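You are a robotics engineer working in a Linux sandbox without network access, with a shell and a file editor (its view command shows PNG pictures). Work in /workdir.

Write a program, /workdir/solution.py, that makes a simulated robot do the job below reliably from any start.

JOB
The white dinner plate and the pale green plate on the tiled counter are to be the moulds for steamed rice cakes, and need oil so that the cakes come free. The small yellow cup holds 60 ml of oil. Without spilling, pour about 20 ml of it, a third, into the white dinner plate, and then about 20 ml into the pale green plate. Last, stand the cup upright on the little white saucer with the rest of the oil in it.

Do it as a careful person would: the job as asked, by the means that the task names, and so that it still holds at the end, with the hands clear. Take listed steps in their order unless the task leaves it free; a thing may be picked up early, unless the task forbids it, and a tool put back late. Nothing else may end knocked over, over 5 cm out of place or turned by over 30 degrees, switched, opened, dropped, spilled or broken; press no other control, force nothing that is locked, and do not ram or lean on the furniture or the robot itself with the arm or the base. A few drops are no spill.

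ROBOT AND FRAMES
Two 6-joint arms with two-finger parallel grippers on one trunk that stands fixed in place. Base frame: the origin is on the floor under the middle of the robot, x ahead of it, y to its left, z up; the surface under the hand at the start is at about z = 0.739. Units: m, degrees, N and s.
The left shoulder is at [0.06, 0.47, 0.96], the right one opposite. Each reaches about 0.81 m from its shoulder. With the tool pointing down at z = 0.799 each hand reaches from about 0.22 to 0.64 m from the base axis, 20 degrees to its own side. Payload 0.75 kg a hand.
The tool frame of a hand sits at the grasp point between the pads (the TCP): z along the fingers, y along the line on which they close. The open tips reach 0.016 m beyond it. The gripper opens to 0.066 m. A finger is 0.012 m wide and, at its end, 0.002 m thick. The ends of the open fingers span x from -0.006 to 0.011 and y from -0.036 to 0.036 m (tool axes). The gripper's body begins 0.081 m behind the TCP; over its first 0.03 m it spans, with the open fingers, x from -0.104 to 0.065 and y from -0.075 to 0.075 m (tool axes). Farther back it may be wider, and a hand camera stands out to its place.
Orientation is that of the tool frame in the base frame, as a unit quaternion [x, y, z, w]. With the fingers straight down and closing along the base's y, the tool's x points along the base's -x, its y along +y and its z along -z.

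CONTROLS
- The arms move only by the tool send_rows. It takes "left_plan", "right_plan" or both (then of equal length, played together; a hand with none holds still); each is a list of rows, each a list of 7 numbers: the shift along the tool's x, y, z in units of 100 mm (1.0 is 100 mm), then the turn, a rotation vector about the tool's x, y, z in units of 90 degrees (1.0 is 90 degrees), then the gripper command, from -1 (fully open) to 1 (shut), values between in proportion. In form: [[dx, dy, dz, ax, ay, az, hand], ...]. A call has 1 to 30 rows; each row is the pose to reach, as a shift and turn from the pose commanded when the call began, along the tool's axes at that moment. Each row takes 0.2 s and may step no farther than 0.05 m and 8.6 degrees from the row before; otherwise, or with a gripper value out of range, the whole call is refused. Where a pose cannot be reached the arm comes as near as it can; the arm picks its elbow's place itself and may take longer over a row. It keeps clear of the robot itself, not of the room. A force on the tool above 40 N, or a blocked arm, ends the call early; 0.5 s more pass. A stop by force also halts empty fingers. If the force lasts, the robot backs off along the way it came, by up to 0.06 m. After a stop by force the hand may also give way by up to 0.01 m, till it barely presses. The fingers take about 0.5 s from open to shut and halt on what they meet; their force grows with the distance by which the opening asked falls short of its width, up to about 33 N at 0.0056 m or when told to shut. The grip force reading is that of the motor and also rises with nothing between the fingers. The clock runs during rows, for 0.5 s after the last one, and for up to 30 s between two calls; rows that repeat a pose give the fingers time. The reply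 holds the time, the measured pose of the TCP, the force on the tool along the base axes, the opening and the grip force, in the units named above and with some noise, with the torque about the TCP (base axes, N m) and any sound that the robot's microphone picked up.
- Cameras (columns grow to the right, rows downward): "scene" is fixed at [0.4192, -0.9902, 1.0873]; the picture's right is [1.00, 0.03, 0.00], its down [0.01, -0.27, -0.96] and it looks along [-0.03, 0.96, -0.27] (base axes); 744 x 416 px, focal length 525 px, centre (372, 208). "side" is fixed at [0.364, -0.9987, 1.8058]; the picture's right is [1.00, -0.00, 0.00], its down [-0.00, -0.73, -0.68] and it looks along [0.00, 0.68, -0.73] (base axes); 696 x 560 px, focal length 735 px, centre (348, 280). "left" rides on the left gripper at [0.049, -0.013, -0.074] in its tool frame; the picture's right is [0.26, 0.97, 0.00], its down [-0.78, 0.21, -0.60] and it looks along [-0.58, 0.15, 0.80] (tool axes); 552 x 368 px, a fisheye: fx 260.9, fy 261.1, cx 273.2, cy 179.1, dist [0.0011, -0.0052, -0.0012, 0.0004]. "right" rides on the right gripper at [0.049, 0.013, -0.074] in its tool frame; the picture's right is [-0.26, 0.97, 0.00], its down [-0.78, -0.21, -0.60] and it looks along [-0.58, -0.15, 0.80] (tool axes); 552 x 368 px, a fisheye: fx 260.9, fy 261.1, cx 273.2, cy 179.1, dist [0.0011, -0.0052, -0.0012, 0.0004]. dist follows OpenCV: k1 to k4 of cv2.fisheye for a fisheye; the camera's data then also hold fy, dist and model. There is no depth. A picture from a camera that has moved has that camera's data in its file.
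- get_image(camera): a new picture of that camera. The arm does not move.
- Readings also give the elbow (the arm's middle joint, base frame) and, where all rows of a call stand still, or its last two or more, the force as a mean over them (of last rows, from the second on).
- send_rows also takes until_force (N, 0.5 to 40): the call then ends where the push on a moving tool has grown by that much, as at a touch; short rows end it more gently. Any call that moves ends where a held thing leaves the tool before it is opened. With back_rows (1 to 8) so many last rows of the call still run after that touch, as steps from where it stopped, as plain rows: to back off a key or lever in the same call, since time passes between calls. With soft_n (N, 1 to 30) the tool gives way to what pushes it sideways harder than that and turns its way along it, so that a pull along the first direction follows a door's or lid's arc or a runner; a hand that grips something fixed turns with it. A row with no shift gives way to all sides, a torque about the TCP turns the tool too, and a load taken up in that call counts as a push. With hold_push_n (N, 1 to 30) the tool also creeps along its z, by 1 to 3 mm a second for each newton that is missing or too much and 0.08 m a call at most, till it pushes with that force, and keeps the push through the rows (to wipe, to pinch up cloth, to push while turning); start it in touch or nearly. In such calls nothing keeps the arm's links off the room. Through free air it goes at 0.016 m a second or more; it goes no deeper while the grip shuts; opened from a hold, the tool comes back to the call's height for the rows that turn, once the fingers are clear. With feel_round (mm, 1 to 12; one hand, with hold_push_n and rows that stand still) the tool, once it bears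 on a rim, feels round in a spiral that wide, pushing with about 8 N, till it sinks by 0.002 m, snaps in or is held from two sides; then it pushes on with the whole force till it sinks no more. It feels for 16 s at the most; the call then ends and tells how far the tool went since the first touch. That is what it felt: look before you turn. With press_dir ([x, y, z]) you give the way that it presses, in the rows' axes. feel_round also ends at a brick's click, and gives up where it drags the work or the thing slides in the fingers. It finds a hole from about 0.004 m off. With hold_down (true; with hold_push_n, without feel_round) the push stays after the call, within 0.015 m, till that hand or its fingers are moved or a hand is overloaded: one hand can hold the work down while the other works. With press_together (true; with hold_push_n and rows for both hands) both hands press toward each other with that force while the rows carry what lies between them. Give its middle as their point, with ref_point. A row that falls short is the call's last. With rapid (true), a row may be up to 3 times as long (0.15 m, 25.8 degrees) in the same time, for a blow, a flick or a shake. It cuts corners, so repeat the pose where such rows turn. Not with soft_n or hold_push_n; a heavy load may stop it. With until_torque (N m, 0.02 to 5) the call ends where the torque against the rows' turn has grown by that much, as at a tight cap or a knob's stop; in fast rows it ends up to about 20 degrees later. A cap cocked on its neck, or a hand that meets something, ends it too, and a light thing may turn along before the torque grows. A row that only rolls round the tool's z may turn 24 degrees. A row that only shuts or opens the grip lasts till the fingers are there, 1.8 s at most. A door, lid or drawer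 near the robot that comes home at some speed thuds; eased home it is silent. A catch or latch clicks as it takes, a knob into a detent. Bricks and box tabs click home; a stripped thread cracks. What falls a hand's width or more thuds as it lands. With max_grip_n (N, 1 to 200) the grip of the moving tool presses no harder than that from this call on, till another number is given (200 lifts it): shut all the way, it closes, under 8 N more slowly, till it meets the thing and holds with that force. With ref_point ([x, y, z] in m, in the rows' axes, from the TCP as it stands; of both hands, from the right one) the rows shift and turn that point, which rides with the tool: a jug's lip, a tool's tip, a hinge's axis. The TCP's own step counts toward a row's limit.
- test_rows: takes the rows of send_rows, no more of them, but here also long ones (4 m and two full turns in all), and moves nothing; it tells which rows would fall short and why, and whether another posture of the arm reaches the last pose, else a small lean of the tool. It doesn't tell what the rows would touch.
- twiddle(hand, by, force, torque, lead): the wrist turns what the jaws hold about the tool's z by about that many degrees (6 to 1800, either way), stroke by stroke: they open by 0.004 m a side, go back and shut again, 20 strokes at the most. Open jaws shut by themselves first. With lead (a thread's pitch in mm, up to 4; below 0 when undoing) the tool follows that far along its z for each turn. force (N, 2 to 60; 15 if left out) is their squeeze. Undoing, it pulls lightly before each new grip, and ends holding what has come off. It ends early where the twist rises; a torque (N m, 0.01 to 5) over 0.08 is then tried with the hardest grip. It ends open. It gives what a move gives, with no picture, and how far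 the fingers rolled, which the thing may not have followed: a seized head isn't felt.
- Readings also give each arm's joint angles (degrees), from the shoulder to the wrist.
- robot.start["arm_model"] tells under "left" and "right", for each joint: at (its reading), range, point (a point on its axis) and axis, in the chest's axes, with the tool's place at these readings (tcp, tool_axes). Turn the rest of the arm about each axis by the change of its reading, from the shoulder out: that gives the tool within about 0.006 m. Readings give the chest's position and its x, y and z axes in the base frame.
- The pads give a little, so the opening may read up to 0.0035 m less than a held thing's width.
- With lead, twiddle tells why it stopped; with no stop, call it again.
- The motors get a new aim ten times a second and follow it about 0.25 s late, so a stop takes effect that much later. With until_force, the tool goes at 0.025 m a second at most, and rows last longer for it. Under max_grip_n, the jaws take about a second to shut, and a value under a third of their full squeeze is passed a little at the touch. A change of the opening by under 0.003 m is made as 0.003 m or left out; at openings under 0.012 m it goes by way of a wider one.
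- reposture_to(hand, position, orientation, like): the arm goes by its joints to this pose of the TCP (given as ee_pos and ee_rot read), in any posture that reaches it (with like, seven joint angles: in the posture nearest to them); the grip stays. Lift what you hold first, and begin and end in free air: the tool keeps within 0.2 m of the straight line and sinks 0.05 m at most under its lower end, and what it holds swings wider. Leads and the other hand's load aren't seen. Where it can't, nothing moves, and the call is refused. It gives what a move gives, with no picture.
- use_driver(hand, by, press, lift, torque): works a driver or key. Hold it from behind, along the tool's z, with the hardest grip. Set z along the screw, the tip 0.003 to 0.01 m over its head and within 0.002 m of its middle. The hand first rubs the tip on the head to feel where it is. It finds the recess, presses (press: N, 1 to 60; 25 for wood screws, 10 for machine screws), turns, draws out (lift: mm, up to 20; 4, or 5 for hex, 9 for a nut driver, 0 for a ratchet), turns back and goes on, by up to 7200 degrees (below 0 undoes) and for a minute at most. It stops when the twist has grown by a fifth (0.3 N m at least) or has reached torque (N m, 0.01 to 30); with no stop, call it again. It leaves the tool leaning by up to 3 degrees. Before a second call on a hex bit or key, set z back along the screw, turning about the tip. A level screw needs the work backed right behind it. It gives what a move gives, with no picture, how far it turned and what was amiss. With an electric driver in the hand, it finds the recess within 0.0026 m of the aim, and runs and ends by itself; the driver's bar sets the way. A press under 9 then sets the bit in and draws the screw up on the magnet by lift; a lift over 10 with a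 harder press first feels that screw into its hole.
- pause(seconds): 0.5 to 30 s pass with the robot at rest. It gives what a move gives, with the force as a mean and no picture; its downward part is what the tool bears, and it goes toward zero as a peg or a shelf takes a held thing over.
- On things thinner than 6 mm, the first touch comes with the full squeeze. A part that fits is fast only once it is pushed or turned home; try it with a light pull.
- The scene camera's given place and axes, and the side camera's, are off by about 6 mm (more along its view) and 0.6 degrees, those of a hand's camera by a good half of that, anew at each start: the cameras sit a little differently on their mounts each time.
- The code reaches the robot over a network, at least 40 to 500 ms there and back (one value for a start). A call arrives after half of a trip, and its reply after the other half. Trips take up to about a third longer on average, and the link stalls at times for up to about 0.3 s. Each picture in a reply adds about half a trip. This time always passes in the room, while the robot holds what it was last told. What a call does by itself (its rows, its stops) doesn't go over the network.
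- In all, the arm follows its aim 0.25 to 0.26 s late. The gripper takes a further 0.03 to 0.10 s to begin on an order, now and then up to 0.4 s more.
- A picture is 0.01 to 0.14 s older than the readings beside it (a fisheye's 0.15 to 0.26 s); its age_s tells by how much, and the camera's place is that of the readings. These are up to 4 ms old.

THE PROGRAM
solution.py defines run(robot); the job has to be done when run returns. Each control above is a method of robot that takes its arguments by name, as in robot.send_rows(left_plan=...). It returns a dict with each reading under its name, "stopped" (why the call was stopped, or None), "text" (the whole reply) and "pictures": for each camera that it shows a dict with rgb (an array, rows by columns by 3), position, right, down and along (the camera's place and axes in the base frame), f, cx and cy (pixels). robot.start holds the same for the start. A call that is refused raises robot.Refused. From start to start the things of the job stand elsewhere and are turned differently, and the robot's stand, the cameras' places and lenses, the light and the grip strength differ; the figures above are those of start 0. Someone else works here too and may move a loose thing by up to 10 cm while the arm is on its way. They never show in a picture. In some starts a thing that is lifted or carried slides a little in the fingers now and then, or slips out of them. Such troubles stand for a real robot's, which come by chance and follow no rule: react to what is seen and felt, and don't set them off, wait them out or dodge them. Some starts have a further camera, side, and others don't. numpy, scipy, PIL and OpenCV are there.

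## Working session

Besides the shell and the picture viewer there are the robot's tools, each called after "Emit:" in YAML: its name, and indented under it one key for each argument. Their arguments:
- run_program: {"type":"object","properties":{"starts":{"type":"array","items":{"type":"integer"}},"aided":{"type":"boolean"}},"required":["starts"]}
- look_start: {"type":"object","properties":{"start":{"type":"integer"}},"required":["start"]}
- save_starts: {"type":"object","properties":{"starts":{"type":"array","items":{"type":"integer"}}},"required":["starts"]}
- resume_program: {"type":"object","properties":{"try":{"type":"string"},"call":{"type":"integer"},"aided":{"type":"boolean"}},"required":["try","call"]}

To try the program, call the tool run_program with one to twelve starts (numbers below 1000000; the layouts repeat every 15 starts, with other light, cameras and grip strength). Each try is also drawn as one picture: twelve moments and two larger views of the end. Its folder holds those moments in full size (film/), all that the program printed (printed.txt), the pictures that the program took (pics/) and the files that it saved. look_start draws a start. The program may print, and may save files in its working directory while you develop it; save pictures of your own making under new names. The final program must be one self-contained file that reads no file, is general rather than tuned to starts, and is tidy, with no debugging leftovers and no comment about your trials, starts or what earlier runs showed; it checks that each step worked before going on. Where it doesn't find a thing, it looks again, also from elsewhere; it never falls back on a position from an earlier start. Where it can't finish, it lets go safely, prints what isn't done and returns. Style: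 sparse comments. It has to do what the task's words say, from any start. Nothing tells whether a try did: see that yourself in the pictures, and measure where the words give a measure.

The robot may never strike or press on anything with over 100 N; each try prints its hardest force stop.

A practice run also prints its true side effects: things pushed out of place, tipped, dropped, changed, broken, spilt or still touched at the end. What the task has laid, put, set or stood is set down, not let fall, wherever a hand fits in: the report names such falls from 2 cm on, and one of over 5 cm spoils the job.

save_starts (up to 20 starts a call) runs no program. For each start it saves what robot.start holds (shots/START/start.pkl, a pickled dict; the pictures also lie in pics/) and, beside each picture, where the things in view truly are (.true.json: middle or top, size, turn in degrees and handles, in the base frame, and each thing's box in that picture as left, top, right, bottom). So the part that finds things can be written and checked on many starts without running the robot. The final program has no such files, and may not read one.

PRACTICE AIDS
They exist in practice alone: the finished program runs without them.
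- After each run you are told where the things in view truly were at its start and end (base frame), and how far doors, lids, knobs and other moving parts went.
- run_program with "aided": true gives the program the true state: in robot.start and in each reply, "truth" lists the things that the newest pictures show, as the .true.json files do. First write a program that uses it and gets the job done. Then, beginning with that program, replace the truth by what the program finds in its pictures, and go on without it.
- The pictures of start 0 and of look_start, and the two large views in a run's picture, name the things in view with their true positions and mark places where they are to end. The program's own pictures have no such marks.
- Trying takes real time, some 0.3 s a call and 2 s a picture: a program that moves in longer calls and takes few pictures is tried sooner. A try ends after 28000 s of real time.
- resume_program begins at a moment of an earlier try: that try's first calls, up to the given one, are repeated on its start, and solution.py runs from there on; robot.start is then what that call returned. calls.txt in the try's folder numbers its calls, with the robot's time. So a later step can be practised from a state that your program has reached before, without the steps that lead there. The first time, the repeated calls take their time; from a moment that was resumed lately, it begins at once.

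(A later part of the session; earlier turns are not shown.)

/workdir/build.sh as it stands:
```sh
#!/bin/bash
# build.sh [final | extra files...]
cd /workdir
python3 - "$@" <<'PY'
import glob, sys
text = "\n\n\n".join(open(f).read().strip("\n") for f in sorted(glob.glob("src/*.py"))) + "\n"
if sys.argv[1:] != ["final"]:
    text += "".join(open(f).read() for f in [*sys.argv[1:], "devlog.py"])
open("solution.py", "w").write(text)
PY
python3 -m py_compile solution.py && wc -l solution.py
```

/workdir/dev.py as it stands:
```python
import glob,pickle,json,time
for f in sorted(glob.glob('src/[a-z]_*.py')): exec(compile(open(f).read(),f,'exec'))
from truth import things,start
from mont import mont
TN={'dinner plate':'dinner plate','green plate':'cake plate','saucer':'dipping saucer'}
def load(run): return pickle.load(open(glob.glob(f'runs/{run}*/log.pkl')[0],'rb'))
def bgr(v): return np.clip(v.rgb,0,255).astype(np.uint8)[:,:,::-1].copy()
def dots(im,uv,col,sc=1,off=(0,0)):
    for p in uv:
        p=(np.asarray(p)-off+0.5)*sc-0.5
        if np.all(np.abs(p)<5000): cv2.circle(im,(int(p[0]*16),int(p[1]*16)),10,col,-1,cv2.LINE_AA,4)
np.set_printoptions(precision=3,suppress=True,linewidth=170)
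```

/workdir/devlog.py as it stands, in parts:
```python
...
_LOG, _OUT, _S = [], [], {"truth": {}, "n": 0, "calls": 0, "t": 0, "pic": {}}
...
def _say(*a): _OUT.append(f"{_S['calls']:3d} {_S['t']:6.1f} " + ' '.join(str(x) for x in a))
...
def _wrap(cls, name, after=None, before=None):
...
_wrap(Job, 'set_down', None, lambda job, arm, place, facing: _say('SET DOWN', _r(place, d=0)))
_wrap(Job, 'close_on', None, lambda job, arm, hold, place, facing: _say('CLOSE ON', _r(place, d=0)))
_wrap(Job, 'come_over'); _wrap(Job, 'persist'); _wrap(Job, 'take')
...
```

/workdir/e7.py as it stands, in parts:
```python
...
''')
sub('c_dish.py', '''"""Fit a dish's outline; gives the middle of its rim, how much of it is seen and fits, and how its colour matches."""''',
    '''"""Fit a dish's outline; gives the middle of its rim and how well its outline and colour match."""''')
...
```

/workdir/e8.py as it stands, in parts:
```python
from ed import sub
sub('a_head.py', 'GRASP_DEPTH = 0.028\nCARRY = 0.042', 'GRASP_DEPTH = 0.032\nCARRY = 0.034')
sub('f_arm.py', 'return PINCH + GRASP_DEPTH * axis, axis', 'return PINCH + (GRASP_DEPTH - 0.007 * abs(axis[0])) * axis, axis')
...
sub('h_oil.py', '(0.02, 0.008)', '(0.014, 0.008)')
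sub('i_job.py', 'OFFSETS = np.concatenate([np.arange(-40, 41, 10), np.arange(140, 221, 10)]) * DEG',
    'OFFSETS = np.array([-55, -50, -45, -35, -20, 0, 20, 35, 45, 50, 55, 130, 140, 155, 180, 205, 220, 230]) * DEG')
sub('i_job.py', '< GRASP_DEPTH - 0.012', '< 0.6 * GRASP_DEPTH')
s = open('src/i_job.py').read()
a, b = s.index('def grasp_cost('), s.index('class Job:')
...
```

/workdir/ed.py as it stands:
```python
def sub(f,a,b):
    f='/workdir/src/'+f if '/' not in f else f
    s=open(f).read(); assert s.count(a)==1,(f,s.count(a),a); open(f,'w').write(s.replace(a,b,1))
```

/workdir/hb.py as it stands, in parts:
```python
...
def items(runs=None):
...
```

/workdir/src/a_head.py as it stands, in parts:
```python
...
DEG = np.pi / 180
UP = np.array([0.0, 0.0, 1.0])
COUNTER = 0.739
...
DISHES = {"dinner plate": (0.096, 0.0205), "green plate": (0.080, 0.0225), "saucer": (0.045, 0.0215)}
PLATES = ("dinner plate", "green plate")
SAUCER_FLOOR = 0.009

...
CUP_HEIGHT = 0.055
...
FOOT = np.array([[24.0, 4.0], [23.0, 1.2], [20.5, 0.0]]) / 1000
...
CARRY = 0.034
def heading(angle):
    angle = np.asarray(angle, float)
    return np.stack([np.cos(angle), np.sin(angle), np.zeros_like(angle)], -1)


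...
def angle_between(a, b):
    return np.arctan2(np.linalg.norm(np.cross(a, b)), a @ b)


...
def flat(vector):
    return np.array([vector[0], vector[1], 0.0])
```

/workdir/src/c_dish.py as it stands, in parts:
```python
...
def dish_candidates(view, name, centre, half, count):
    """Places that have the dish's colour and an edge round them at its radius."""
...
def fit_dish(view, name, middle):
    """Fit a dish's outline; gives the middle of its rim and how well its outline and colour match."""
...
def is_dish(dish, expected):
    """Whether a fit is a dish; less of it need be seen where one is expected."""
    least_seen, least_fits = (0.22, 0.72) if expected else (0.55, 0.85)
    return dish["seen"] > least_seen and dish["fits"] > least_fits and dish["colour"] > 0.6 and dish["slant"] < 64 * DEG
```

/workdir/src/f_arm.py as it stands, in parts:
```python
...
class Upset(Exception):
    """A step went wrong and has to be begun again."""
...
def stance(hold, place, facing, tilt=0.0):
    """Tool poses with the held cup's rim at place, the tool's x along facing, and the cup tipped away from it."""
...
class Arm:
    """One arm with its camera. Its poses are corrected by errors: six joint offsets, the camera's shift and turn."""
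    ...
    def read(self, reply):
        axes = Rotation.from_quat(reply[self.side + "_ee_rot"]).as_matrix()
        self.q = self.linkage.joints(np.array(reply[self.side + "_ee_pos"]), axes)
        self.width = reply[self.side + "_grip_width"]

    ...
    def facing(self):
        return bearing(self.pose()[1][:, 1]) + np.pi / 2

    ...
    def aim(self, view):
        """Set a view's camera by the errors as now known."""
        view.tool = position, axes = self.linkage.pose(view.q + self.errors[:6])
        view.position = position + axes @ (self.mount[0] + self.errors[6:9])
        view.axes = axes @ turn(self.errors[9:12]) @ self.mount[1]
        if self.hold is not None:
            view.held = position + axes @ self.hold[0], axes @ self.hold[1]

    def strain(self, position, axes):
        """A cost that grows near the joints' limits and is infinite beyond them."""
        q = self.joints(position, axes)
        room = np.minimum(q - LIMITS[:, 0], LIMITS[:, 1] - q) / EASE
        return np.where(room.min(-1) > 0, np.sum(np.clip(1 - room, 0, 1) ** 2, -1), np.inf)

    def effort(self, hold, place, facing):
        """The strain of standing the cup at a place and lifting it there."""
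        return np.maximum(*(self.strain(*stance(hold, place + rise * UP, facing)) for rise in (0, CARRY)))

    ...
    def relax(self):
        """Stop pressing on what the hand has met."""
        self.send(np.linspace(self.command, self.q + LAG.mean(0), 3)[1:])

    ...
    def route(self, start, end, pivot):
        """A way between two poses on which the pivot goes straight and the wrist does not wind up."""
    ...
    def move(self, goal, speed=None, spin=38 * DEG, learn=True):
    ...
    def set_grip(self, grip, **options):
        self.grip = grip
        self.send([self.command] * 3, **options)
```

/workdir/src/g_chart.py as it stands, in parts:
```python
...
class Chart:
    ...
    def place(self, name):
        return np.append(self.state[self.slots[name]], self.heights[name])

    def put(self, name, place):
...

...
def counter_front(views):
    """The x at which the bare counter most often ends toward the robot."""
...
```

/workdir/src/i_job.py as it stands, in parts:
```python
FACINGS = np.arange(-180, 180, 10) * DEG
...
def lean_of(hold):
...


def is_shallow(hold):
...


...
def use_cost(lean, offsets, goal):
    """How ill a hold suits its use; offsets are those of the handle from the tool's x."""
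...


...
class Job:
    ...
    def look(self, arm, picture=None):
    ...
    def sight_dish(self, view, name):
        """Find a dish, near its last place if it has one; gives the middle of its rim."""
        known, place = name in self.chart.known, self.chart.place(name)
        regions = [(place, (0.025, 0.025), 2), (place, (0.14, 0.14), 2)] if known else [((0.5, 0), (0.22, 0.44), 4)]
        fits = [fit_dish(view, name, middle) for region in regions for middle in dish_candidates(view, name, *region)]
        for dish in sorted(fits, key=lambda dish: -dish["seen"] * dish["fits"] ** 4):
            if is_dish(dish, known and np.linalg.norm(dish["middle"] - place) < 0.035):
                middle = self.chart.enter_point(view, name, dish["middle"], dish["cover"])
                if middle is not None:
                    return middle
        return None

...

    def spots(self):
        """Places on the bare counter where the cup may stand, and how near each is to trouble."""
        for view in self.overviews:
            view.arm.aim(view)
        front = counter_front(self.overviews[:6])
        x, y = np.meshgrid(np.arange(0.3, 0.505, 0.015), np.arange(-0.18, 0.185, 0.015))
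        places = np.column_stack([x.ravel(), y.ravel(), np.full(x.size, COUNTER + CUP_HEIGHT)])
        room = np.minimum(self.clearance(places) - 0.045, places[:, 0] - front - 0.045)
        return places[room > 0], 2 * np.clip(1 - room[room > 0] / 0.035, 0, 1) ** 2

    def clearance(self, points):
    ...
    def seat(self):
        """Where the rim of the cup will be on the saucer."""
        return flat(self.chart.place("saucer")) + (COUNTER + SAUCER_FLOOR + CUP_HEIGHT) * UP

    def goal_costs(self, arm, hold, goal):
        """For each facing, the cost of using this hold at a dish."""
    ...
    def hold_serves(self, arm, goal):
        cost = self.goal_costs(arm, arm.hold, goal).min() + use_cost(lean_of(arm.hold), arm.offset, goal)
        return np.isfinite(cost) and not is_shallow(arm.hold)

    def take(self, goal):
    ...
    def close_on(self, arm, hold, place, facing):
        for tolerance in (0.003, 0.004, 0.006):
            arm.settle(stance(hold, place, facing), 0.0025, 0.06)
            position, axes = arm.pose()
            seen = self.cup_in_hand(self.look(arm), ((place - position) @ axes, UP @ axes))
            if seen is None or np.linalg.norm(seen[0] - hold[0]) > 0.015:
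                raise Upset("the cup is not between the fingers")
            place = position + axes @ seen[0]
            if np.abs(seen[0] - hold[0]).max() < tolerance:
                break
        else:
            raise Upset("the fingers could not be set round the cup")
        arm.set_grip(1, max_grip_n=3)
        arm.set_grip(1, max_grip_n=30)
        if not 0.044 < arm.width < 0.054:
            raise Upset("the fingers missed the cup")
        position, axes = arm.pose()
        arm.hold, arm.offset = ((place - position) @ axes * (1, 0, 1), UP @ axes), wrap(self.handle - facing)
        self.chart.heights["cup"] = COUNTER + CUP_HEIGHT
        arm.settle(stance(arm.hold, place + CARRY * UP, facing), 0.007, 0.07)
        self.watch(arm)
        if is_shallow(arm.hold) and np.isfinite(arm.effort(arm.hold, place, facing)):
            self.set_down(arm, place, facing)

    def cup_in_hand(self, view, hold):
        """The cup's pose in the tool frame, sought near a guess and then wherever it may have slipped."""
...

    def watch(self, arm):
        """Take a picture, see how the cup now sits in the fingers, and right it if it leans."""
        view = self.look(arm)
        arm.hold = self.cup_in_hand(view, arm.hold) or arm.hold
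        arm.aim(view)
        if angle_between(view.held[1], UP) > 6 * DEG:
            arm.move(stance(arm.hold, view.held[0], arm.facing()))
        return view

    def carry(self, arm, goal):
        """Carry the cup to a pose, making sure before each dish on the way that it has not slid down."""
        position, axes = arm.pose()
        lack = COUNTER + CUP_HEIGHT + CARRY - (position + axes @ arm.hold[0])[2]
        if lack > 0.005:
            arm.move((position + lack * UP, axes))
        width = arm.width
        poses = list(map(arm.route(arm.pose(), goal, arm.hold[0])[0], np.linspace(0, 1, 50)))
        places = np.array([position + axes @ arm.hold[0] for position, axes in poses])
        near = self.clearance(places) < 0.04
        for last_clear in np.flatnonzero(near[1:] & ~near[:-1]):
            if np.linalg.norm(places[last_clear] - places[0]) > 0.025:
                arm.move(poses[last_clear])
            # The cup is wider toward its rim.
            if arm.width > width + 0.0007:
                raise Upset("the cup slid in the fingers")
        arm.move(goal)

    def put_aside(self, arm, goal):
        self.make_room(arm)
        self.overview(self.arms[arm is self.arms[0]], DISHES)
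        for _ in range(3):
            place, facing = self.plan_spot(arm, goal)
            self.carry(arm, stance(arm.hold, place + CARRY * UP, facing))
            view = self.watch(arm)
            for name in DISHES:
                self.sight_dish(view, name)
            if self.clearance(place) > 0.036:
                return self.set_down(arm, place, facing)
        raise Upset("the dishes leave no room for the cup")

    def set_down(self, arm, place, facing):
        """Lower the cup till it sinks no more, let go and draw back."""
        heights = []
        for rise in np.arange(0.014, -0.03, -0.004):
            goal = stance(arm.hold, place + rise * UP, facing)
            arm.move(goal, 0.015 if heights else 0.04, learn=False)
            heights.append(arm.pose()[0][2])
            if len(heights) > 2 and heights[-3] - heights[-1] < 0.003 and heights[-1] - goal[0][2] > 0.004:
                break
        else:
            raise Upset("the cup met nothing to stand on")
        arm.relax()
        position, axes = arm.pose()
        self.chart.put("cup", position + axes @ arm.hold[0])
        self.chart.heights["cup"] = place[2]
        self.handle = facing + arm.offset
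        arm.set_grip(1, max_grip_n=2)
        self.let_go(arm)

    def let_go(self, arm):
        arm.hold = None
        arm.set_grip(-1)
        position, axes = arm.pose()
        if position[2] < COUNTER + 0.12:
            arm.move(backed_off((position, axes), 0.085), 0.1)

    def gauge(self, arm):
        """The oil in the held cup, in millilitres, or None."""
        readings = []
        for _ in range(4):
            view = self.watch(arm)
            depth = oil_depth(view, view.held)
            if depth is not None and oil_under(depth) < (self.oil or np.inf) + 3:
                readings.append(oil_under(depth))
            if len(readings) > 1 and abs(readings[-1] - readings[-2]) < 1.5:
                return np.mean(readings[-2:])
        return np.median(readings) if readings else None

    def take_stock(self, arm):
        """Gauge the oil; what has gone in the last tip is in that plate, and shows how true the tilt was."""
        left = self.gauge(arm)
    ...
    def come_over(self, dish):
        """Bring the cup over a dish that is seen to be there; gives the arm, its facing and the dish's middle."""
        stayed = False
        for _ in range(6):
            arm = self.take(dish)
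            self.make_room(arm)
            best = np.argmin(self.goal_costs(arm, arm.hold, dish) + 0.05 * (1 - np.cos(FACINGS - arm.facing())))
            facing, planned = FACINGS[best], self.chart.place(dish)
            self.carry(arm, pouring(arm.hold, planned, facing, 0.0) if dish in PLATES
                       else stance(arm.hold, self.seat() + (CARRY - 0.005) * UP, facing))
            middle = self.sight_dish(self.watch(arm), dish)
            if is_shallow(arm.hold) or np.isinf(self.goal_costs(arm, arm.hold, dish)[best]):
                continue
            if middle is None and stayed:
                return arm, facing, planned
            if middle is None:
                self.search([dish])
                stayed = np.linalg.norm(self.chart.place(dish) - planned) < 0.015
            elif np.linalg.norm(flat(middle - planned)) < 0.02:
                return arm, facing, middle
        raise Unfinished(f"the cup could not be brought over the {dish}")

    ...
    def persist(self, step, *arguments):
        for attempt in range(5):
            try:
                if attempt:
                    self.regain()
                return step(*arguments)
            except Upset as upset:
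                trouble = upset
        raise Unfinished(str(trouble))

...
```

View /workdir/v/m.png

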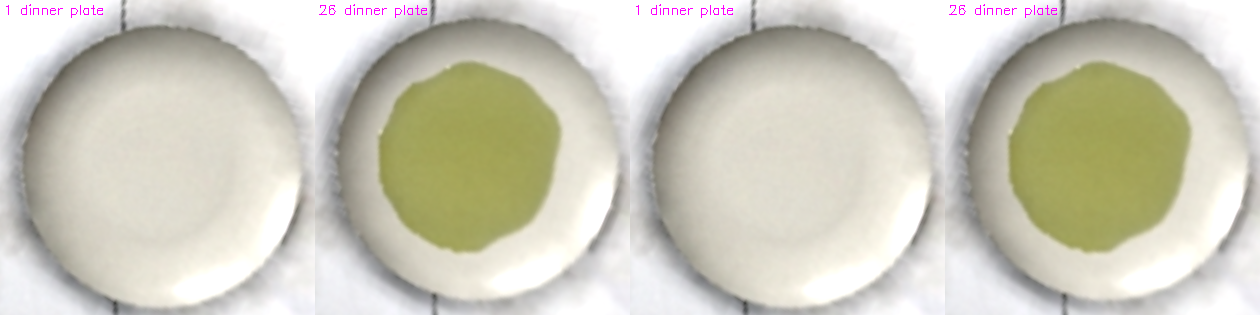

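```bash
cd /workdir && rm -rf src_old4 && cp -r src src_old4 && cat src/e_kin.py | sed -n 1,44p && cat > e9.py <<'E'
from ed import sub
import re
sub('a_head.py','SAUCER_FLOOR = 0.009','DISH_FLOOR = 0.008')
sub('c_dish.py','''    least_seen, least_fits = (0.22, 0.72) if expected else (0.55, 0.85)
    return dish["seen"] > least_seen and dish["fits"] > least_fits and dish["colour"] > 0.6 and dish["slant"] < 64 * DEG''',
'''    least = {"seen": 0.55, "fits": 0.85, "colour": 0.6}
    if expected:
        least = {"seen": 0.1, "fits": np.interp(dish["seen"], (0.1, 0.3), (0.97, 0.72)), "colour": 0.5}
    return all(dish[key] > value for key, value in least.items()) and dish["slant"] < 64 * DEG''')
sub('i_job.py','''        fits = [fit_dish(view, name, middle) for region in regions for middle in dish_candidates(view, name, *region)]
''','''        guesses = [middle for region in regions for middle in dish_candidates(view, name, *region)] + [place] * known
        fits = [fit_dish(view, name, middle) for middle in guesses]
''')
sub('i_job.py','''    def spots(self):
        """Places on the bare counter where the cup may stand, and how near each is to trouble."""
        for view in self.overviews:
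            view.arm.aim(view)
        front = counter_front(self.overviews[:6])
        x, y = np.meshgrid(np.arange(0.3, 0.505, 0.015), np.arange(-0.18, 0.185, 0.015))
        places = np.column_stack([x.ravel(), y.ravel(), np.full(x.size, COUNTER + CUP_HEIGHT)])
        room = np.minimum(self.clearance(places) - 0.045, places[:, 0] - front - 0.045)
        return places[room > 0], 2 * np.clip(1 - room[room > 0] / 0.035, 0, 1) ** 2
''','''    def room(self, places):
        """How much room the cup has to spare toward the dishes and the counter's front edge."""
        for view in self.overviews:
            view.arm.aim(view)
        return np.minimum(self.clearance(places), places[:, 0] - counter_front(self.overviews[:6])) - 0.045

    def spots(self):
        """Places on the bare counter where the cup may stand, and how near each is to trouble."""
        x, y = np.meshgrid(np.arange(0.3, 0.505, 0.015), np.arange(-0.18, 0.185, 0.015))
        places = np.column_stack([x.ravel(), y.ravel(), np.full(x.size, COUNTER + CUP_HEIGHT)])
        room = self.room(places)
        return places[room > 0], 2 * np.clip(1 - room[room > 0] / 0.035, 0, 1) ** 2
''')
sub('i_job.py','(COUNTER + SAUCER_FLOOR + CUP_HEIGHT)','(COUNTER + DISH_FLOOR + CUP_HEIGHT)')
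sub('i_job.py','''        cost = self.goal_costs(arm, arm.hold, goal).min() + use_cost(lean_of(arm.hold), arm.offset, goal)
        return np.isfinite(cost) and not is_shallow(arm.hold)
''','''        return np.isfinite(self.goal_costs(arm, arm.hold, goal).min() + use_cost(lean_of(arm.hold), arm.offset, goal))
''')
sub('i_job.py','''        self.watch(arm)
        if is_shallow(arm.hold) and np.isfinite(arm.effort(arm.hold, place, facing)):
            self.set_down(arm, place, facing)
''','''        self.watch(arm)
''')
s=open('src/i_job.py').read()
a,b=s.index('    def watch(self, arm):'),s.index('    def put_aside(')
s=s[:a]+'''    def watch(self, arm):
        """See how the cup now sits in the fingers; right it if it leans, and stand it down if it has slid far."""
        view = self.look(arm)
        arm.hold = self.cup_in_hand(view, arm.hold) or arm.hold
        arm.aim(view)
        if angle_between(view.held[1], UP) > (35 if is_shallow(arm.hold) else 6) * DEG:
            arm.move(stance(arm.hold, view.held[0], arm.facing()))
        if is_shallow(arm.hold):
            for name in DISHES:
                self.sight_dish(view, name)
            self.rest(arm)
            raise Upset("the cup slid down in the fingers")
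        return view

    def carry(self, arm, goal):
        """Carry the cup to a pose in short stages, so that it drags nothing far if it slides down."""
        position, axes = arm.pose()
        lack = COUNTER + CUP_HEIGHT + CARRY - (position + axes @ arm.hold[0])[2]
        start = position + lack * UP, axes
        pose, angle = arm.route(start if lack > 0.005 else (position, axes), goal, arm.hold[0])
        stages = int(max(np.linalg.norm(goal[0] - position) / 0.04, angle / (45 * DEG))) + 1
        for stage in range(0 if lack > 0.005 else 1, stages + 1):
            width = arm.width
            arm.move(pose(stage / stages))
            # The cup is wider toward its rim.
            if arm.width > width + 0.0007:
                self.watch(arm)
                raise Upset("the cup slid in the fingers")

'''+s[b:]
a,b=s.index('    def set_down(self'),s.index('    def let_go(')
s=s[:a]+'''    def set_down(self, arm, place, facing):
        self.lower(arm, *stance(arm.hold, place, facing))
        self.leave(arm, place[2])

    def rest(self, arm):
        """Stand a cup that hangs by its rim on the nearest level place, without turning the hand."""
        position, axes = arm.pose()
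        middle = position + axes @ arm.hold[0]
        shifts = (np.arange(0, 0.1, 0.005)[:, None, None] * heading(FACINGS)).reshape(-1, 3)
        feet = middle - CUP_HEIGHT * axes @ arm.hold[1] + shifts
        in_dish = np.any([np.linalg.norm((feet - self.chart.place(name))[:, :2], axis=1) < 0.55 * radius - 0.02
                          for name, (radius, _) in DISHES.items()], 0)
        costs = np.linalg.norm(shifts, axis=1) + 0.003 * np.minimum(arm.strain(position + shifts, axes), 10)
        best = np.argmin(costs + ~(in_dish | (self.room(feet) > -0.005)))
        height = COUNTER + DISH_FLOOR * in_dish[best] + CUP_HEIGHT
        if shifts[best].any():
            for shift in (0, shifts[best]):
                arm.move((position + shift + 0.006 * UP, axes), 0.05)
        self.lower(arm, position + shifts[best] + (height - middle[2]) * UP, axes)
        # Let go of a leaning cup, it would rock; its rim is guided over its foot first.
        arm.hold = self.cup_in_hand(self.look(arm), arm.hold) or arm.hold
        position, axes = arm.pose()
        lean = flat(axes @ arm.hold[1])
        arm.move((position - CUP_HEIGHT * lean - FOOT[1, 0] * np.linalg.norm(lean) * UP, axes), 0.015, learn=False)
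        self.leave(arm, height)

    def lower(self, arm, position, axes):
        """Lower the cup toward a pose till it sinks no more, and ease the grip."""
        heights = []
        for rise in np.arange(np.clip(arm.pose()[0][2] - position[2], 0, 0.014), -0.03, -0.004):
            arm.move((position + rise * UP, axes), 0.015 if heights else 0.04, learn=False)
            heights.append(arm.pose()[0][2])
            if len(heights) > 2 and heights[-3] - heights[-1] < 0.003 and heights[-1] - position[2] - rise > 0.004:
                arm.relax()
                return arm.set_grip(1, max_grip_n=2)
        raise Upset("the cup met nothing to stand on")

    def leave(self, arm, height):
        position, axes = arm.pose()
        self.chart.put("cup", position + axes @ arm.hold[0])
        self.chart.heights["cup"], self.handle = height, arm.facing() + arm.offset
        self.let_go(arm)

'''+s[b:]
open('src/i_job.py','w').write(s)
sub('i_job.py','if is_shallow(arm.hold) or np.isinf(self.goal_costs','if np.isinf(self.goal_costs')
sub('i_job.py','for attempt in range(5):','for attempt in range(8):')
sub('/workdir/devlog.py',"_wrap(Job, 'close_on', None,","_wrap(Job, 'rest', None, lambda job, arm: _say('REST'))\n_wrap(Job, 'close_on', None,")
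E
python3 e9.py && ./build.sh && grep -n SAUCER_FLOOR *.py src/*.py | grep -v "^e[0-9]"; cat fake.py | head -70; cat exp_harm.py
```

```text
class Linkage:
    """An arm's geometry. Joints: waist, shoulder, elbow, forearm roll, wrist bend, wrist roll."""

    def __init__(self, model, chest):
        point = np.array(model["point"], float)
        self.shoulder = point[1] + chest
        self.upper = np.linalg.norm(point[3] - point[1])
        self.fore = np.linalg.norm(point[5] - point[3])
        self.hand = np.linalg.norm(model["tcp"] - point[5])

    def joints(self, position, axes):
        """Joint angles for one tool pose or many; a pose too far away gives a straight elbow."""
        z = axes[..., 2]
        wrist = position - self.hand * z - self.shoulder
        reach = np.linalg.norm(wrist, axis=-1)
        waist = np.arctan2(wrist[..., 1], wrist[..., 0])
        straightness = (reach ** 2 - self.upper ** 2 - self.fore ** 2) / (2 * self.upper * self.fore)
        elbow = np.arccos(np.clip(straightness, -1, 1))
        shoulder = (np.arcsin(wrist[..., 2] / reach)
                    + np.arctan2(self.fore * np.sin(elbow), self.upper + self.fore * np.cos(elbow)))
        slope = (shoulder - elbow)[..., None]
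        forearm = heading(waist) * np.cos(slope) + UP * np.sin(slope)
        level = heading(waist + np.pi / 2)
        hinge = unit(np.cross(forearm, z))
        return np.stack([waist, shoulder, elbow, twist(level, hinge, forearm),
                         np.arccos(np.clip(np.sum(forearm * z, -1), -1, 1)), twist(hinge, axes[..., 1], z)], -1)

    def chain(self, q):
        """The tool's position and axes, and each joint's place and axis."""
        out, level = heading(q[0]), heading(q[0] + np.pi / 2)
        elbow = self.shoulder + self.upper * (out * np.cos(q[1]) + UP * np.sin(q[1]))
        forearm = out * np.cos(q[1] - q[2]) + UP * np.sin(q[1] - q[2])
        wrist = elbow + self.fore * forearm
        hinge = turn(forearm * q[3]) @ level
        z = turn(hinge * q[4]) @ forearm
        y = turn(z * q[5]) @ hinge
        return (wrist + self.hand * z, np.column_stack([np.cross(y, z), y, z]),
                np.array([self.shoulder, self.shoulder, elbow, wrist, wrist, wrist]),
                np.array([UP, -level, level, forearm, hinge, z]))

    def pose(self, q):
        return self.chain(q)[:2]

1479 solution.py
"""Kinematic dry run of the planner: perception replaced by the truth."""
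import sys,io,contextlib,os
from dev import *
import dev
G=vars(dev)
class Fake:
    class Refused(Exception): pass
    def __init__(s,i,jitter=None):
        s.start=start(i); th=things(i); s.t=0; s.rows=0; s.calls=0
        s.pos={n:np.array([*th[m]['centre'][:2],0.]) for n,m in {**TN,'cup':'small cup'}.items()}
        s.handle=th['small cup']['yaw']*DEG; s.front=0.35 if i==6 else 0.30
        s.pos['cup']-=.019*heading(s.handle)
        if jitter is not None: jitter(s)
        s.K={h:Linkage(s.start['arm_model'][h],np.array([0,0,.96])) for h in('left','right')}
        s.P={h:(np.array(s.start[h+'_ee_pos']),Rotation.from_quat(s.start[h+'_ee_rot']).as_matrix()) for h in s.K}
        s.w={h:.066 for h in s.K}; s.minbend=99; s.maxjump=0; s.viol=[]
    def reply(s):
        r={'stopped':None}
        for h,(p,R) in s.P.items():
            p=p.copy(); arm=[a for a in s.job.arms if a.side==h][0]
            if arm.hold is not None: p[2]+=max(0.794-(p+R@arm.hold[0])[2],0)
            r.update({h+'_ee_pos':p,h+'_ee_rot':Rotation.from_matrix(R).as_quat(),h+'_grip_width':s.w[h]})
        return r
    def pause(s,seconds): s.t+=seconds; return s.reply()
    def send_rows(s,**kw):
        s.calls+=1
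        for h in s.K:
            rows=kw.get(h+'_plan')
            if not rows: continue
            assert len(rows)<=30
            p0,R0=s.P[h]
            for r in rows:
                p,R=p0+R0@np.array(r[:3])/10,R0@turn(np.array(r[3:6])*np.pi/2)
                assert np.linalg.norm(p-s.P[h][0])<=.05 and np.linalg.norm(rotvec_of(R.T@s.P[h][1]))<=8.6*DEG
                q=s.K[h].joints(p,R)/DEG; s.minbend=min(s.minbend,q[4]); s.maxjump=max(s.maxjump,np.abs(q-s.K[h].joints(*s.P[h])/DEG).max())
                if q[1]<9 or q[2]<3 or q[2]>166 or abs(q[3])>174 or abs(q[5])>174 or q[4]>126: s.viol.append(np.round(q))
                s.P[h]=p,R; s.w[h]=.066 if r[6]<0 else .049
            s.t+=.5+.2*len(rows); s.rows+=len(rows)
        return s.reply()
def dry(i,jitter=None):
    R=Fake(i,jitter); out=[]
    class J(Job):
        def __init__(s,robot):
            super().__init__(robot); R.job=s; s.true_oil=60.
            G['LAG']*=0; Arm.lag=lambda s,q:np.zeros((2,6))
        def look(s,arm,picture=None):
            class V: pass
            v=V(); v.arm=arm; v.q=arm.q; arm.aim(v); return v
        def sight_dish(s,view,name): s.chart.put(name,R.pos[name]); return s.chart.place(name)
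        def sight_cup(s,view):
            if 'cup' not in s.chart.known: s.chart.put('cup',R.pos['cup']); s.handle=R.handle
            return s.chart.place('cup')
        def cup_in_hand(s,view,hold): return hold
        def gauge(s,arm): return s.true_oil
        def tip(s,arm,plate,facing,tilt):
            super().tip(arm,plate,facing,tilt); s.true_oil-=20; out.append(f'pour({arm.side[0]} f{facing/DEG:.0f} c{s.goal_costs(arm,arm.hold,PLATES[int(s.true_oil<30)]).min():.1f})')
        def close_on(s,arm,hold,place,facing):
            out.append(f'grasp({arm.side[0]} l{lean_of(hold)/DEG:.0f} o{wrap(s.handle-facing)/DEG:.0f} c{arm.effort(hold,place,facing):.1f})'); super().close_on(arm,hold,place,facing)
        def set_down(s,arm,place,facing):
            out.append(f'set({place[0]:.3f},{place[1]:.3f} c{arm.effort(arm.hold,place,facing):.1f})'); super().set_down(arm,place,facing)
    G['counter_front']=lambda v:R.front
    old=G['Job']; G['Job']=J; f=io.StringIO(); t=time.time()
    try:
        with contextlib.redirect_stdout(f): run(R)
    finally: G['Job']=old
    return R,f"{' '.join(out)} | rows {R.rows} calls {R.calls} bend {R.minbend:.0f} jump {R.maxjump:.0f} cpu {time.time()-t:.1f} {R.viol[:1] or ''} {f.getvalue().strip()}"
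if __name__=='__main__':
    for i in range(15): print(i,dry(i)[1])

# ---- experiment: how much oil does a slip cost, by the way the cup is held ----
DESIGNS = {'B': (0.032, 0.031, 30, 0), 'C': (0.032, 0.031, 10, 0), 'E': (0.032, 0.031, 30, 50)}
def run(robot):
    job = Job(robot)
    job.survey()
    rng = np.random.default_rng(int(np.asarray(robot.start['pictures']['scene']['rgb']).sum()) % 100000)
    names = list(DESIGNS); k = int(rng.integers(len(names)))
    tally, oil, fresh, arm = [], None, True, None
    def true(): t = _S['truth']['small cup']; return t['centre'][2], t.get('tilt'), t['yaw']
    def level():
        out = []
        for _ in range(2):
            view = job.look(arm); position, axes = view.tool
            seen = job.cup_in_hand(view, ((place - position) @ axes, UP @ axes))
            d = seen and oil_depth(view, (position + axes @ seen[0], axes @ seen[1]))
            if d: out.append(oil_under(d))
        return np.mean(out) if out else np.nan
    for n in range(30):
        name = names[k % len(names)]; depth, carry, force, askew = DESIGNS[name]
        try:
            if fresh:
                for again in range(3):
                    place = job.chart.place('cup')
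                    options = [(float(a.effort(hold_at(l * DEG), place, (np.pi if job.handle is None else job.handle) - s * askew * DEG)) + abs(l) / 30, i, l, s) for i, a in enumerate(job.arms) for l in (0, 6, 12, -6, -12) for s in (1, -1)]
                    cost, i, lean, s = min(options)
                    if not np.isfinite(cost): raise Unfinished('reach')
                    if arm is not None and arm is not job.arms[i]: job.park(arm)
                    arm = job.arms[i]; facing = (np.pi if job.handle is None else job.handle) - s * askew * DEG
                    axis = hold_at(lean * DEG)[1]; hold = PINCH + depth * axis, axis
                    before = job.handle
                    arm.move(backed_off(stance(hold, place, facing), 0.10 if again == 0 else 0.06))
                    seen = job.sight_cup(job.look(arm))
                    if seen is None: raise Unfinished('cup not upright')
                    if again and before is not None and abs(wrap(job.handle - before)) < 6 * DEG: break
                place = seen
            for tolerance in (0.003, 0.004, 0.006):
                arm.settle(stance(hold, place, facing), 0.003, 0.06)
                if not fresh and n % 4: break
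                position, axes = arm.pose()
                seen = job.cup_in_hand(job.look(arm), ((place - position) @ axes, UP @ axes))
                if seen is None: raise Unfinished('unseen')
                place = position + axes @ seen[0]
                if np.abs(seen[0] - hold[0]).max() < tolerance: break
            if fresh:
                new = level()
                if oil is not None: tally[-1] += f' lost {oil - new:.1f}'
                oil = new
                if oil < 56.5: break
            fresh = False
            arm.set_grip(1, max_grip_n=3)
            arm.set_grip(1, max_grip_n=force)
            position, axes = arm.pose()
            arm.hold, arm.offset = ((place - position) @ axes * (1, 0, 1), UP @ axes), wrap(job.handle - facing)
            z0, c0, w0 = position[2], true()[0], arm.width
            arm.settle(stance(arm.hold, place + carry * UP, facing), 0.007, 0.07)
            slid = arm.pose()[0][2] - z0 - true()[0] + c0
            _say('CYCLE', n, name, f'slid {slid * 1e3:.0f} w {w0} {arm.width}', true())
            if slid > 0.005:
                tally.append(f'{n}{name} slid {slid * 1e3:.0f} tilt {true()[1]} dw {(arm.width - w0) * 1e3:.1f}')
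                job.watch(arm); job.set_down(arm, place, facing)
                fresh = True; k += 1
            else:
                arm.move(stance(arm.hold, place + 0.005 * UP, facing), 0.05, learn=False)
                arm.move(stance(arm.hold, place - 0.004 * UP, facing), 0.02, learn=False)
                arm.relax()
                arm.hold = None
                arm.set_grip(-1, max_grip_n=2)
        except Upset as e:
            tally.append(f'{n}{name} ' + ('OUT' if 'slipped' in str(e) else str(e)) + f' tilt {true()[1]}')
            if arm.hold is not None: break
            here = job.handle; job.regain(); job.handle = here
            fresh = True; k += 1
        except Unfinished as e:
            tally.append(f'{n}{name} {e}'); break
    print(n, tally)
```

```bash
cd /workdir && cat > exp_slide.py <<'E'


# ---- experiment: let the cup slide down at chosen places, to exercise the recovery ----
_X = {'plan': None, 'busy': False}
_PLANS = [['lift1', 'floor:dinner plate:wet', 'slope:saucer'], ['slope:dinner plate', 'lift2', 'floor:saucer'],
          ['floor:dinner plate:dry', 'slope:green plate', 'lift4'], ['lift1', 'rim:dinner plate', 'floor:green plate:wet']]
def _slide(job, arm, tilt):
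    position, axes = arm.pose()
    foot = (position + axes @ arm.hold[0])[2] - CUP_HEIGHT - COUNTER
    _say('EMULATE', _X['now'])
    _X['busy'] = True
    hold, width = arm.hold, arm.width
    if job.clearance(position) > 0.03: arm.move((position + (0.024 - foot) * UP, axes), 0.03, learn=False)
    arm.hold = None
    arm.set_grip(1 - 2 * 0.056 / 0.066)
    arm.set_grip(1, max_grip_n=2)
    if tilt:
        position, axes = arm.pose()
        arm.move((position + 0.055 * np.sin(tilt) * heading(arm.facing()) + 0.004 * UP, axes), 0.02, learn=False)
    arm.set_grip(1, max_grip_n=30)
    arm.hold = hold
    arm.width = max(arm.width, width + 0.001)
    _X['busy'] = False
_move0 = Arm.move
def _move(arm, goal, *a, **k):
    _move0(arm, goal, *a, **k)
    caller = _sys._getframe(1).f_code.co_name
    if _X['busy'] or arm.hold is None or caller not in ('carry', 'settle'): return
    job = _S['job']
    if _X['plan'] is None: _X['plan'] = list(_PLANS[int(np.asarray(job.robot.start['pictures']['scene']['rgb']).sum()) % 4]); _X['lifts'] = 0
    position, axes = arm.pose(); place = position + axes @ arm.hold[0]
    if caller == 'settle':
        if _X.get('last') is arm.hold: return
        _X['last'] = arm.hold; _X['lifts'] += 1
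    for item in _X['plan']:
        kind, *rest = item.split(':')
        if kind.startswith('lift'): hit = caller == 'settle' and _X['lifts'] == int(kind[4])
        else:
            d = np.linalg.norm(flat(place - job.chart.place(rest[0]))); R = DISHES[rest[0]][0]
            hit = caller == 'carry' and {'floor': d < 0.028 + 0.03 * (rest[-1] == 'wet'), 'slope': R - 0.055 < d < R - 0.014 if R > .05 else .012 < d < 0.052, 'rim': R - 0.02 < d < R + 0.02}[kind]
            if rest[-1] == 'wet': hit = hit and job.poured[rest[0]] > 5
        if hit:
            _X['plan'].remove(item); _X['now'] = item
            return _slide(job, arm, 12 * DEG * kind.startswith('lift'))
Arm.move = _move
E
./build.sh exp_slide.py && timeout 500 python3 fake.py 2>&1 | cut -c1-230 | tail -16
```

```text
1524 solution.py
0 grasp(r l0 o-55 c0.0) pour(r f-80 c0.0) set(0.375,0.000 c0.0) grasp(l l0 o-55 c0.0) pour(l f10 c0.0) set(0.390,0.030 c0.0) grasp(r l24 o130 c0.0) set(0.600,-0.124 c0.0) | rows 630 calls 95 bend 34 jump 13 cpu 2.3  
1 grasp(r l0 o-55 c0.0) pour(r f-70 c0.0) set(0.375,0.000 c0.0) grasp(l l0 o-55 c0.0) pour(l f20 c0.0) set(0.390,0.060 c0.0) grasp(l l24 o130 c0.0) set(0.507,0.010 c0.0) | rows 581 calls 88 bend 36 jump 11 cpu 2.3  
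2 grasp(r l-12 o55 c1.6) pour(r f0 c0.0) set(0.375,0.030 c0.0) grasp(l l0 o-55 c0.0) pour(l f90 c0.0) set(0.390,0.045 c0.0) grasp(l l40 o-130 c0.0) set(0.605,0.049 c0.1) | rows 627 calls 91 bend 22 jump 14 cpu 1.7  
3 grasp(r l8 o130 c0.0) pour(r f-70 c0.0) set(0.375,0.015 c0.0) grasp(l l0 o-55 c0.0) pour(l f70 c0.0) set(0.390,0.030 c0.0) grasp(r l24 o130 c0.0) set(0.613,-0.137 c0.0) | rows 643 calls 101 bend 35 jump 10 cpu 2.3  
4 grasp(l l0 o-55 c0.0) set(0.375,0.000 c0.0) grasp(r l0 o55 c0.0) pour(r f-10 c0.0) set(0.375,0.000 c0.0) grasp(l l0 o55 c0.0) pour(l f20 c0.0) set(0.390,0.030 c0.0) grasp(l l24 o-130 c0.0) set(0.507,0.010 c0.0) | rows 749 calls 
5 grasp(r l12 o-130 c0.2) pour(r f-80 c0.0) set(0.390,0.030 c0.0) grasp(l l0 o-55 c0.0) pour(l f90 c0.0) set(0.390,0.030 c0.0) grasp(l l16 o-130 c0.0) set(0.514,0.065 c0.0) | rows 573 calls 91 bend 46 jump 11 cpu 2.5  
6 grasp(l l16 o45 c0.2) set(0.420,-0.030 c0.0) grasp(r l0 o55 c0.1) pour(r f-20 c0.0) set(0.420,-0.030 c0.1) grasp(l l12 o-130 c0.3) pour(l f90 c0.0) set(0.435,0.030 c0.0) grasp(l l40 o130 c0.0) set(0.665,0.127 c0.2) | rows 765 ca
7 grasp(r l0 o-55 c0.0) pour(r f-20 c0.0) set(0.375,0.000 c0.0) grasp(l l0 o55 c0.0) pour(l f20 c0.0) set(0.390,0.030 c0.0) grasp(r l32 o-130 c0.0) set(0.538,-0.008 c0.0) | rows 652 calls 92 bend 32 jump 13 cpu 2.6  
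8 grasp(r l0 o-55 c0.0) pour(r f-80 c0.0) set(0.375,-0.030 c0.0) grasp(l l8 o130 c0.1) pour(l f70 c0.0) set(0.375,-0.030 c0.1) grasp(r l36 o130 c0.0) set(0.572,-0.015 c0.1) | rows 587 calls 90 bend 28 jump 14 cpu 1.7  
9 grasp(r l-12 o-55 c0.8) pour(r f0 c0.0) set(0.390,0.015 c0.0) grasp(l l0 o55 c0.0) pour(l f30 c0.0) set(0.390,0.030 c0.0) grasp(l l20 o-130 c0.0) set(0.581,0.133 c0.0) | rows 699 calls 96 bend 29 jump 14 cpu 2.6  
10 grasp(r l12 o130 c0.3) pour(r f-90 c0.0) set(0.390,0.030 c0.0) grasp(l l0 o-55 c0.0) pour(l f70 c0.0) set(0.390,0.075 c0.0) grasp(l l24 o130 c0.0) set(0.586,0.099 c0.0) | rows 596 calls 92 bend 42 jump 10 cpu 2.1  
11 grasp(r l8 o50 c0.8) pour(r f-80 c0.0) set(0.375,0.015 c0.0) grasp(l l0 o-55 c0.0) pour(l f10 c0.0) set(0.390,0.030 c0.0) grasp(r l20 o130 c0.0) set(0.604,-0.151 c0.0) | rows 612 calls 95 bend 32 jump 14 cpu 2.2  
12 grasp(r l12 o-45 c0.9) pour(r f-80 c0.0) set(0.390,0.015 c0.0) grasp(l l0 o-55 c0.0) pour(l f10 c0.0) set(0.390,0.030 c0.0) grasp(r l32 o130 c0.0) set(0.565,-0.041 c0.0) | rows 635 calls 92 bend 32 jump 14 cpu 2.0  
13 grasp(r l8 o130 c0.1) pour(r f-60 c0.0) set(0.375,0.015 c0.0) grasp(l l0 o-55 c0.0) pour(l f70 c0.0) set(0.390,0.030 c0.0) grasp(l l28 o-130 c0.0) set(0.573,0.075 c0.0) | rows 553 calls 87 bend 29 jump 13 cpu 1.6  
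14 grasp(l l0 o55 c0.0) set(0.375,0.000 c0.0) grasp(r l0 o-55 c0.0) pour(r f-20 c0.0) set(0.375,0.000 c0.0) grasp(l l0 o55 c0.0) pour(l f20 c0.0) set(0.390,0.030 c0.0) grasp(l l20 o-130 c0.0) set(0.532,0.053 c0.0) | rows 781 calls
```

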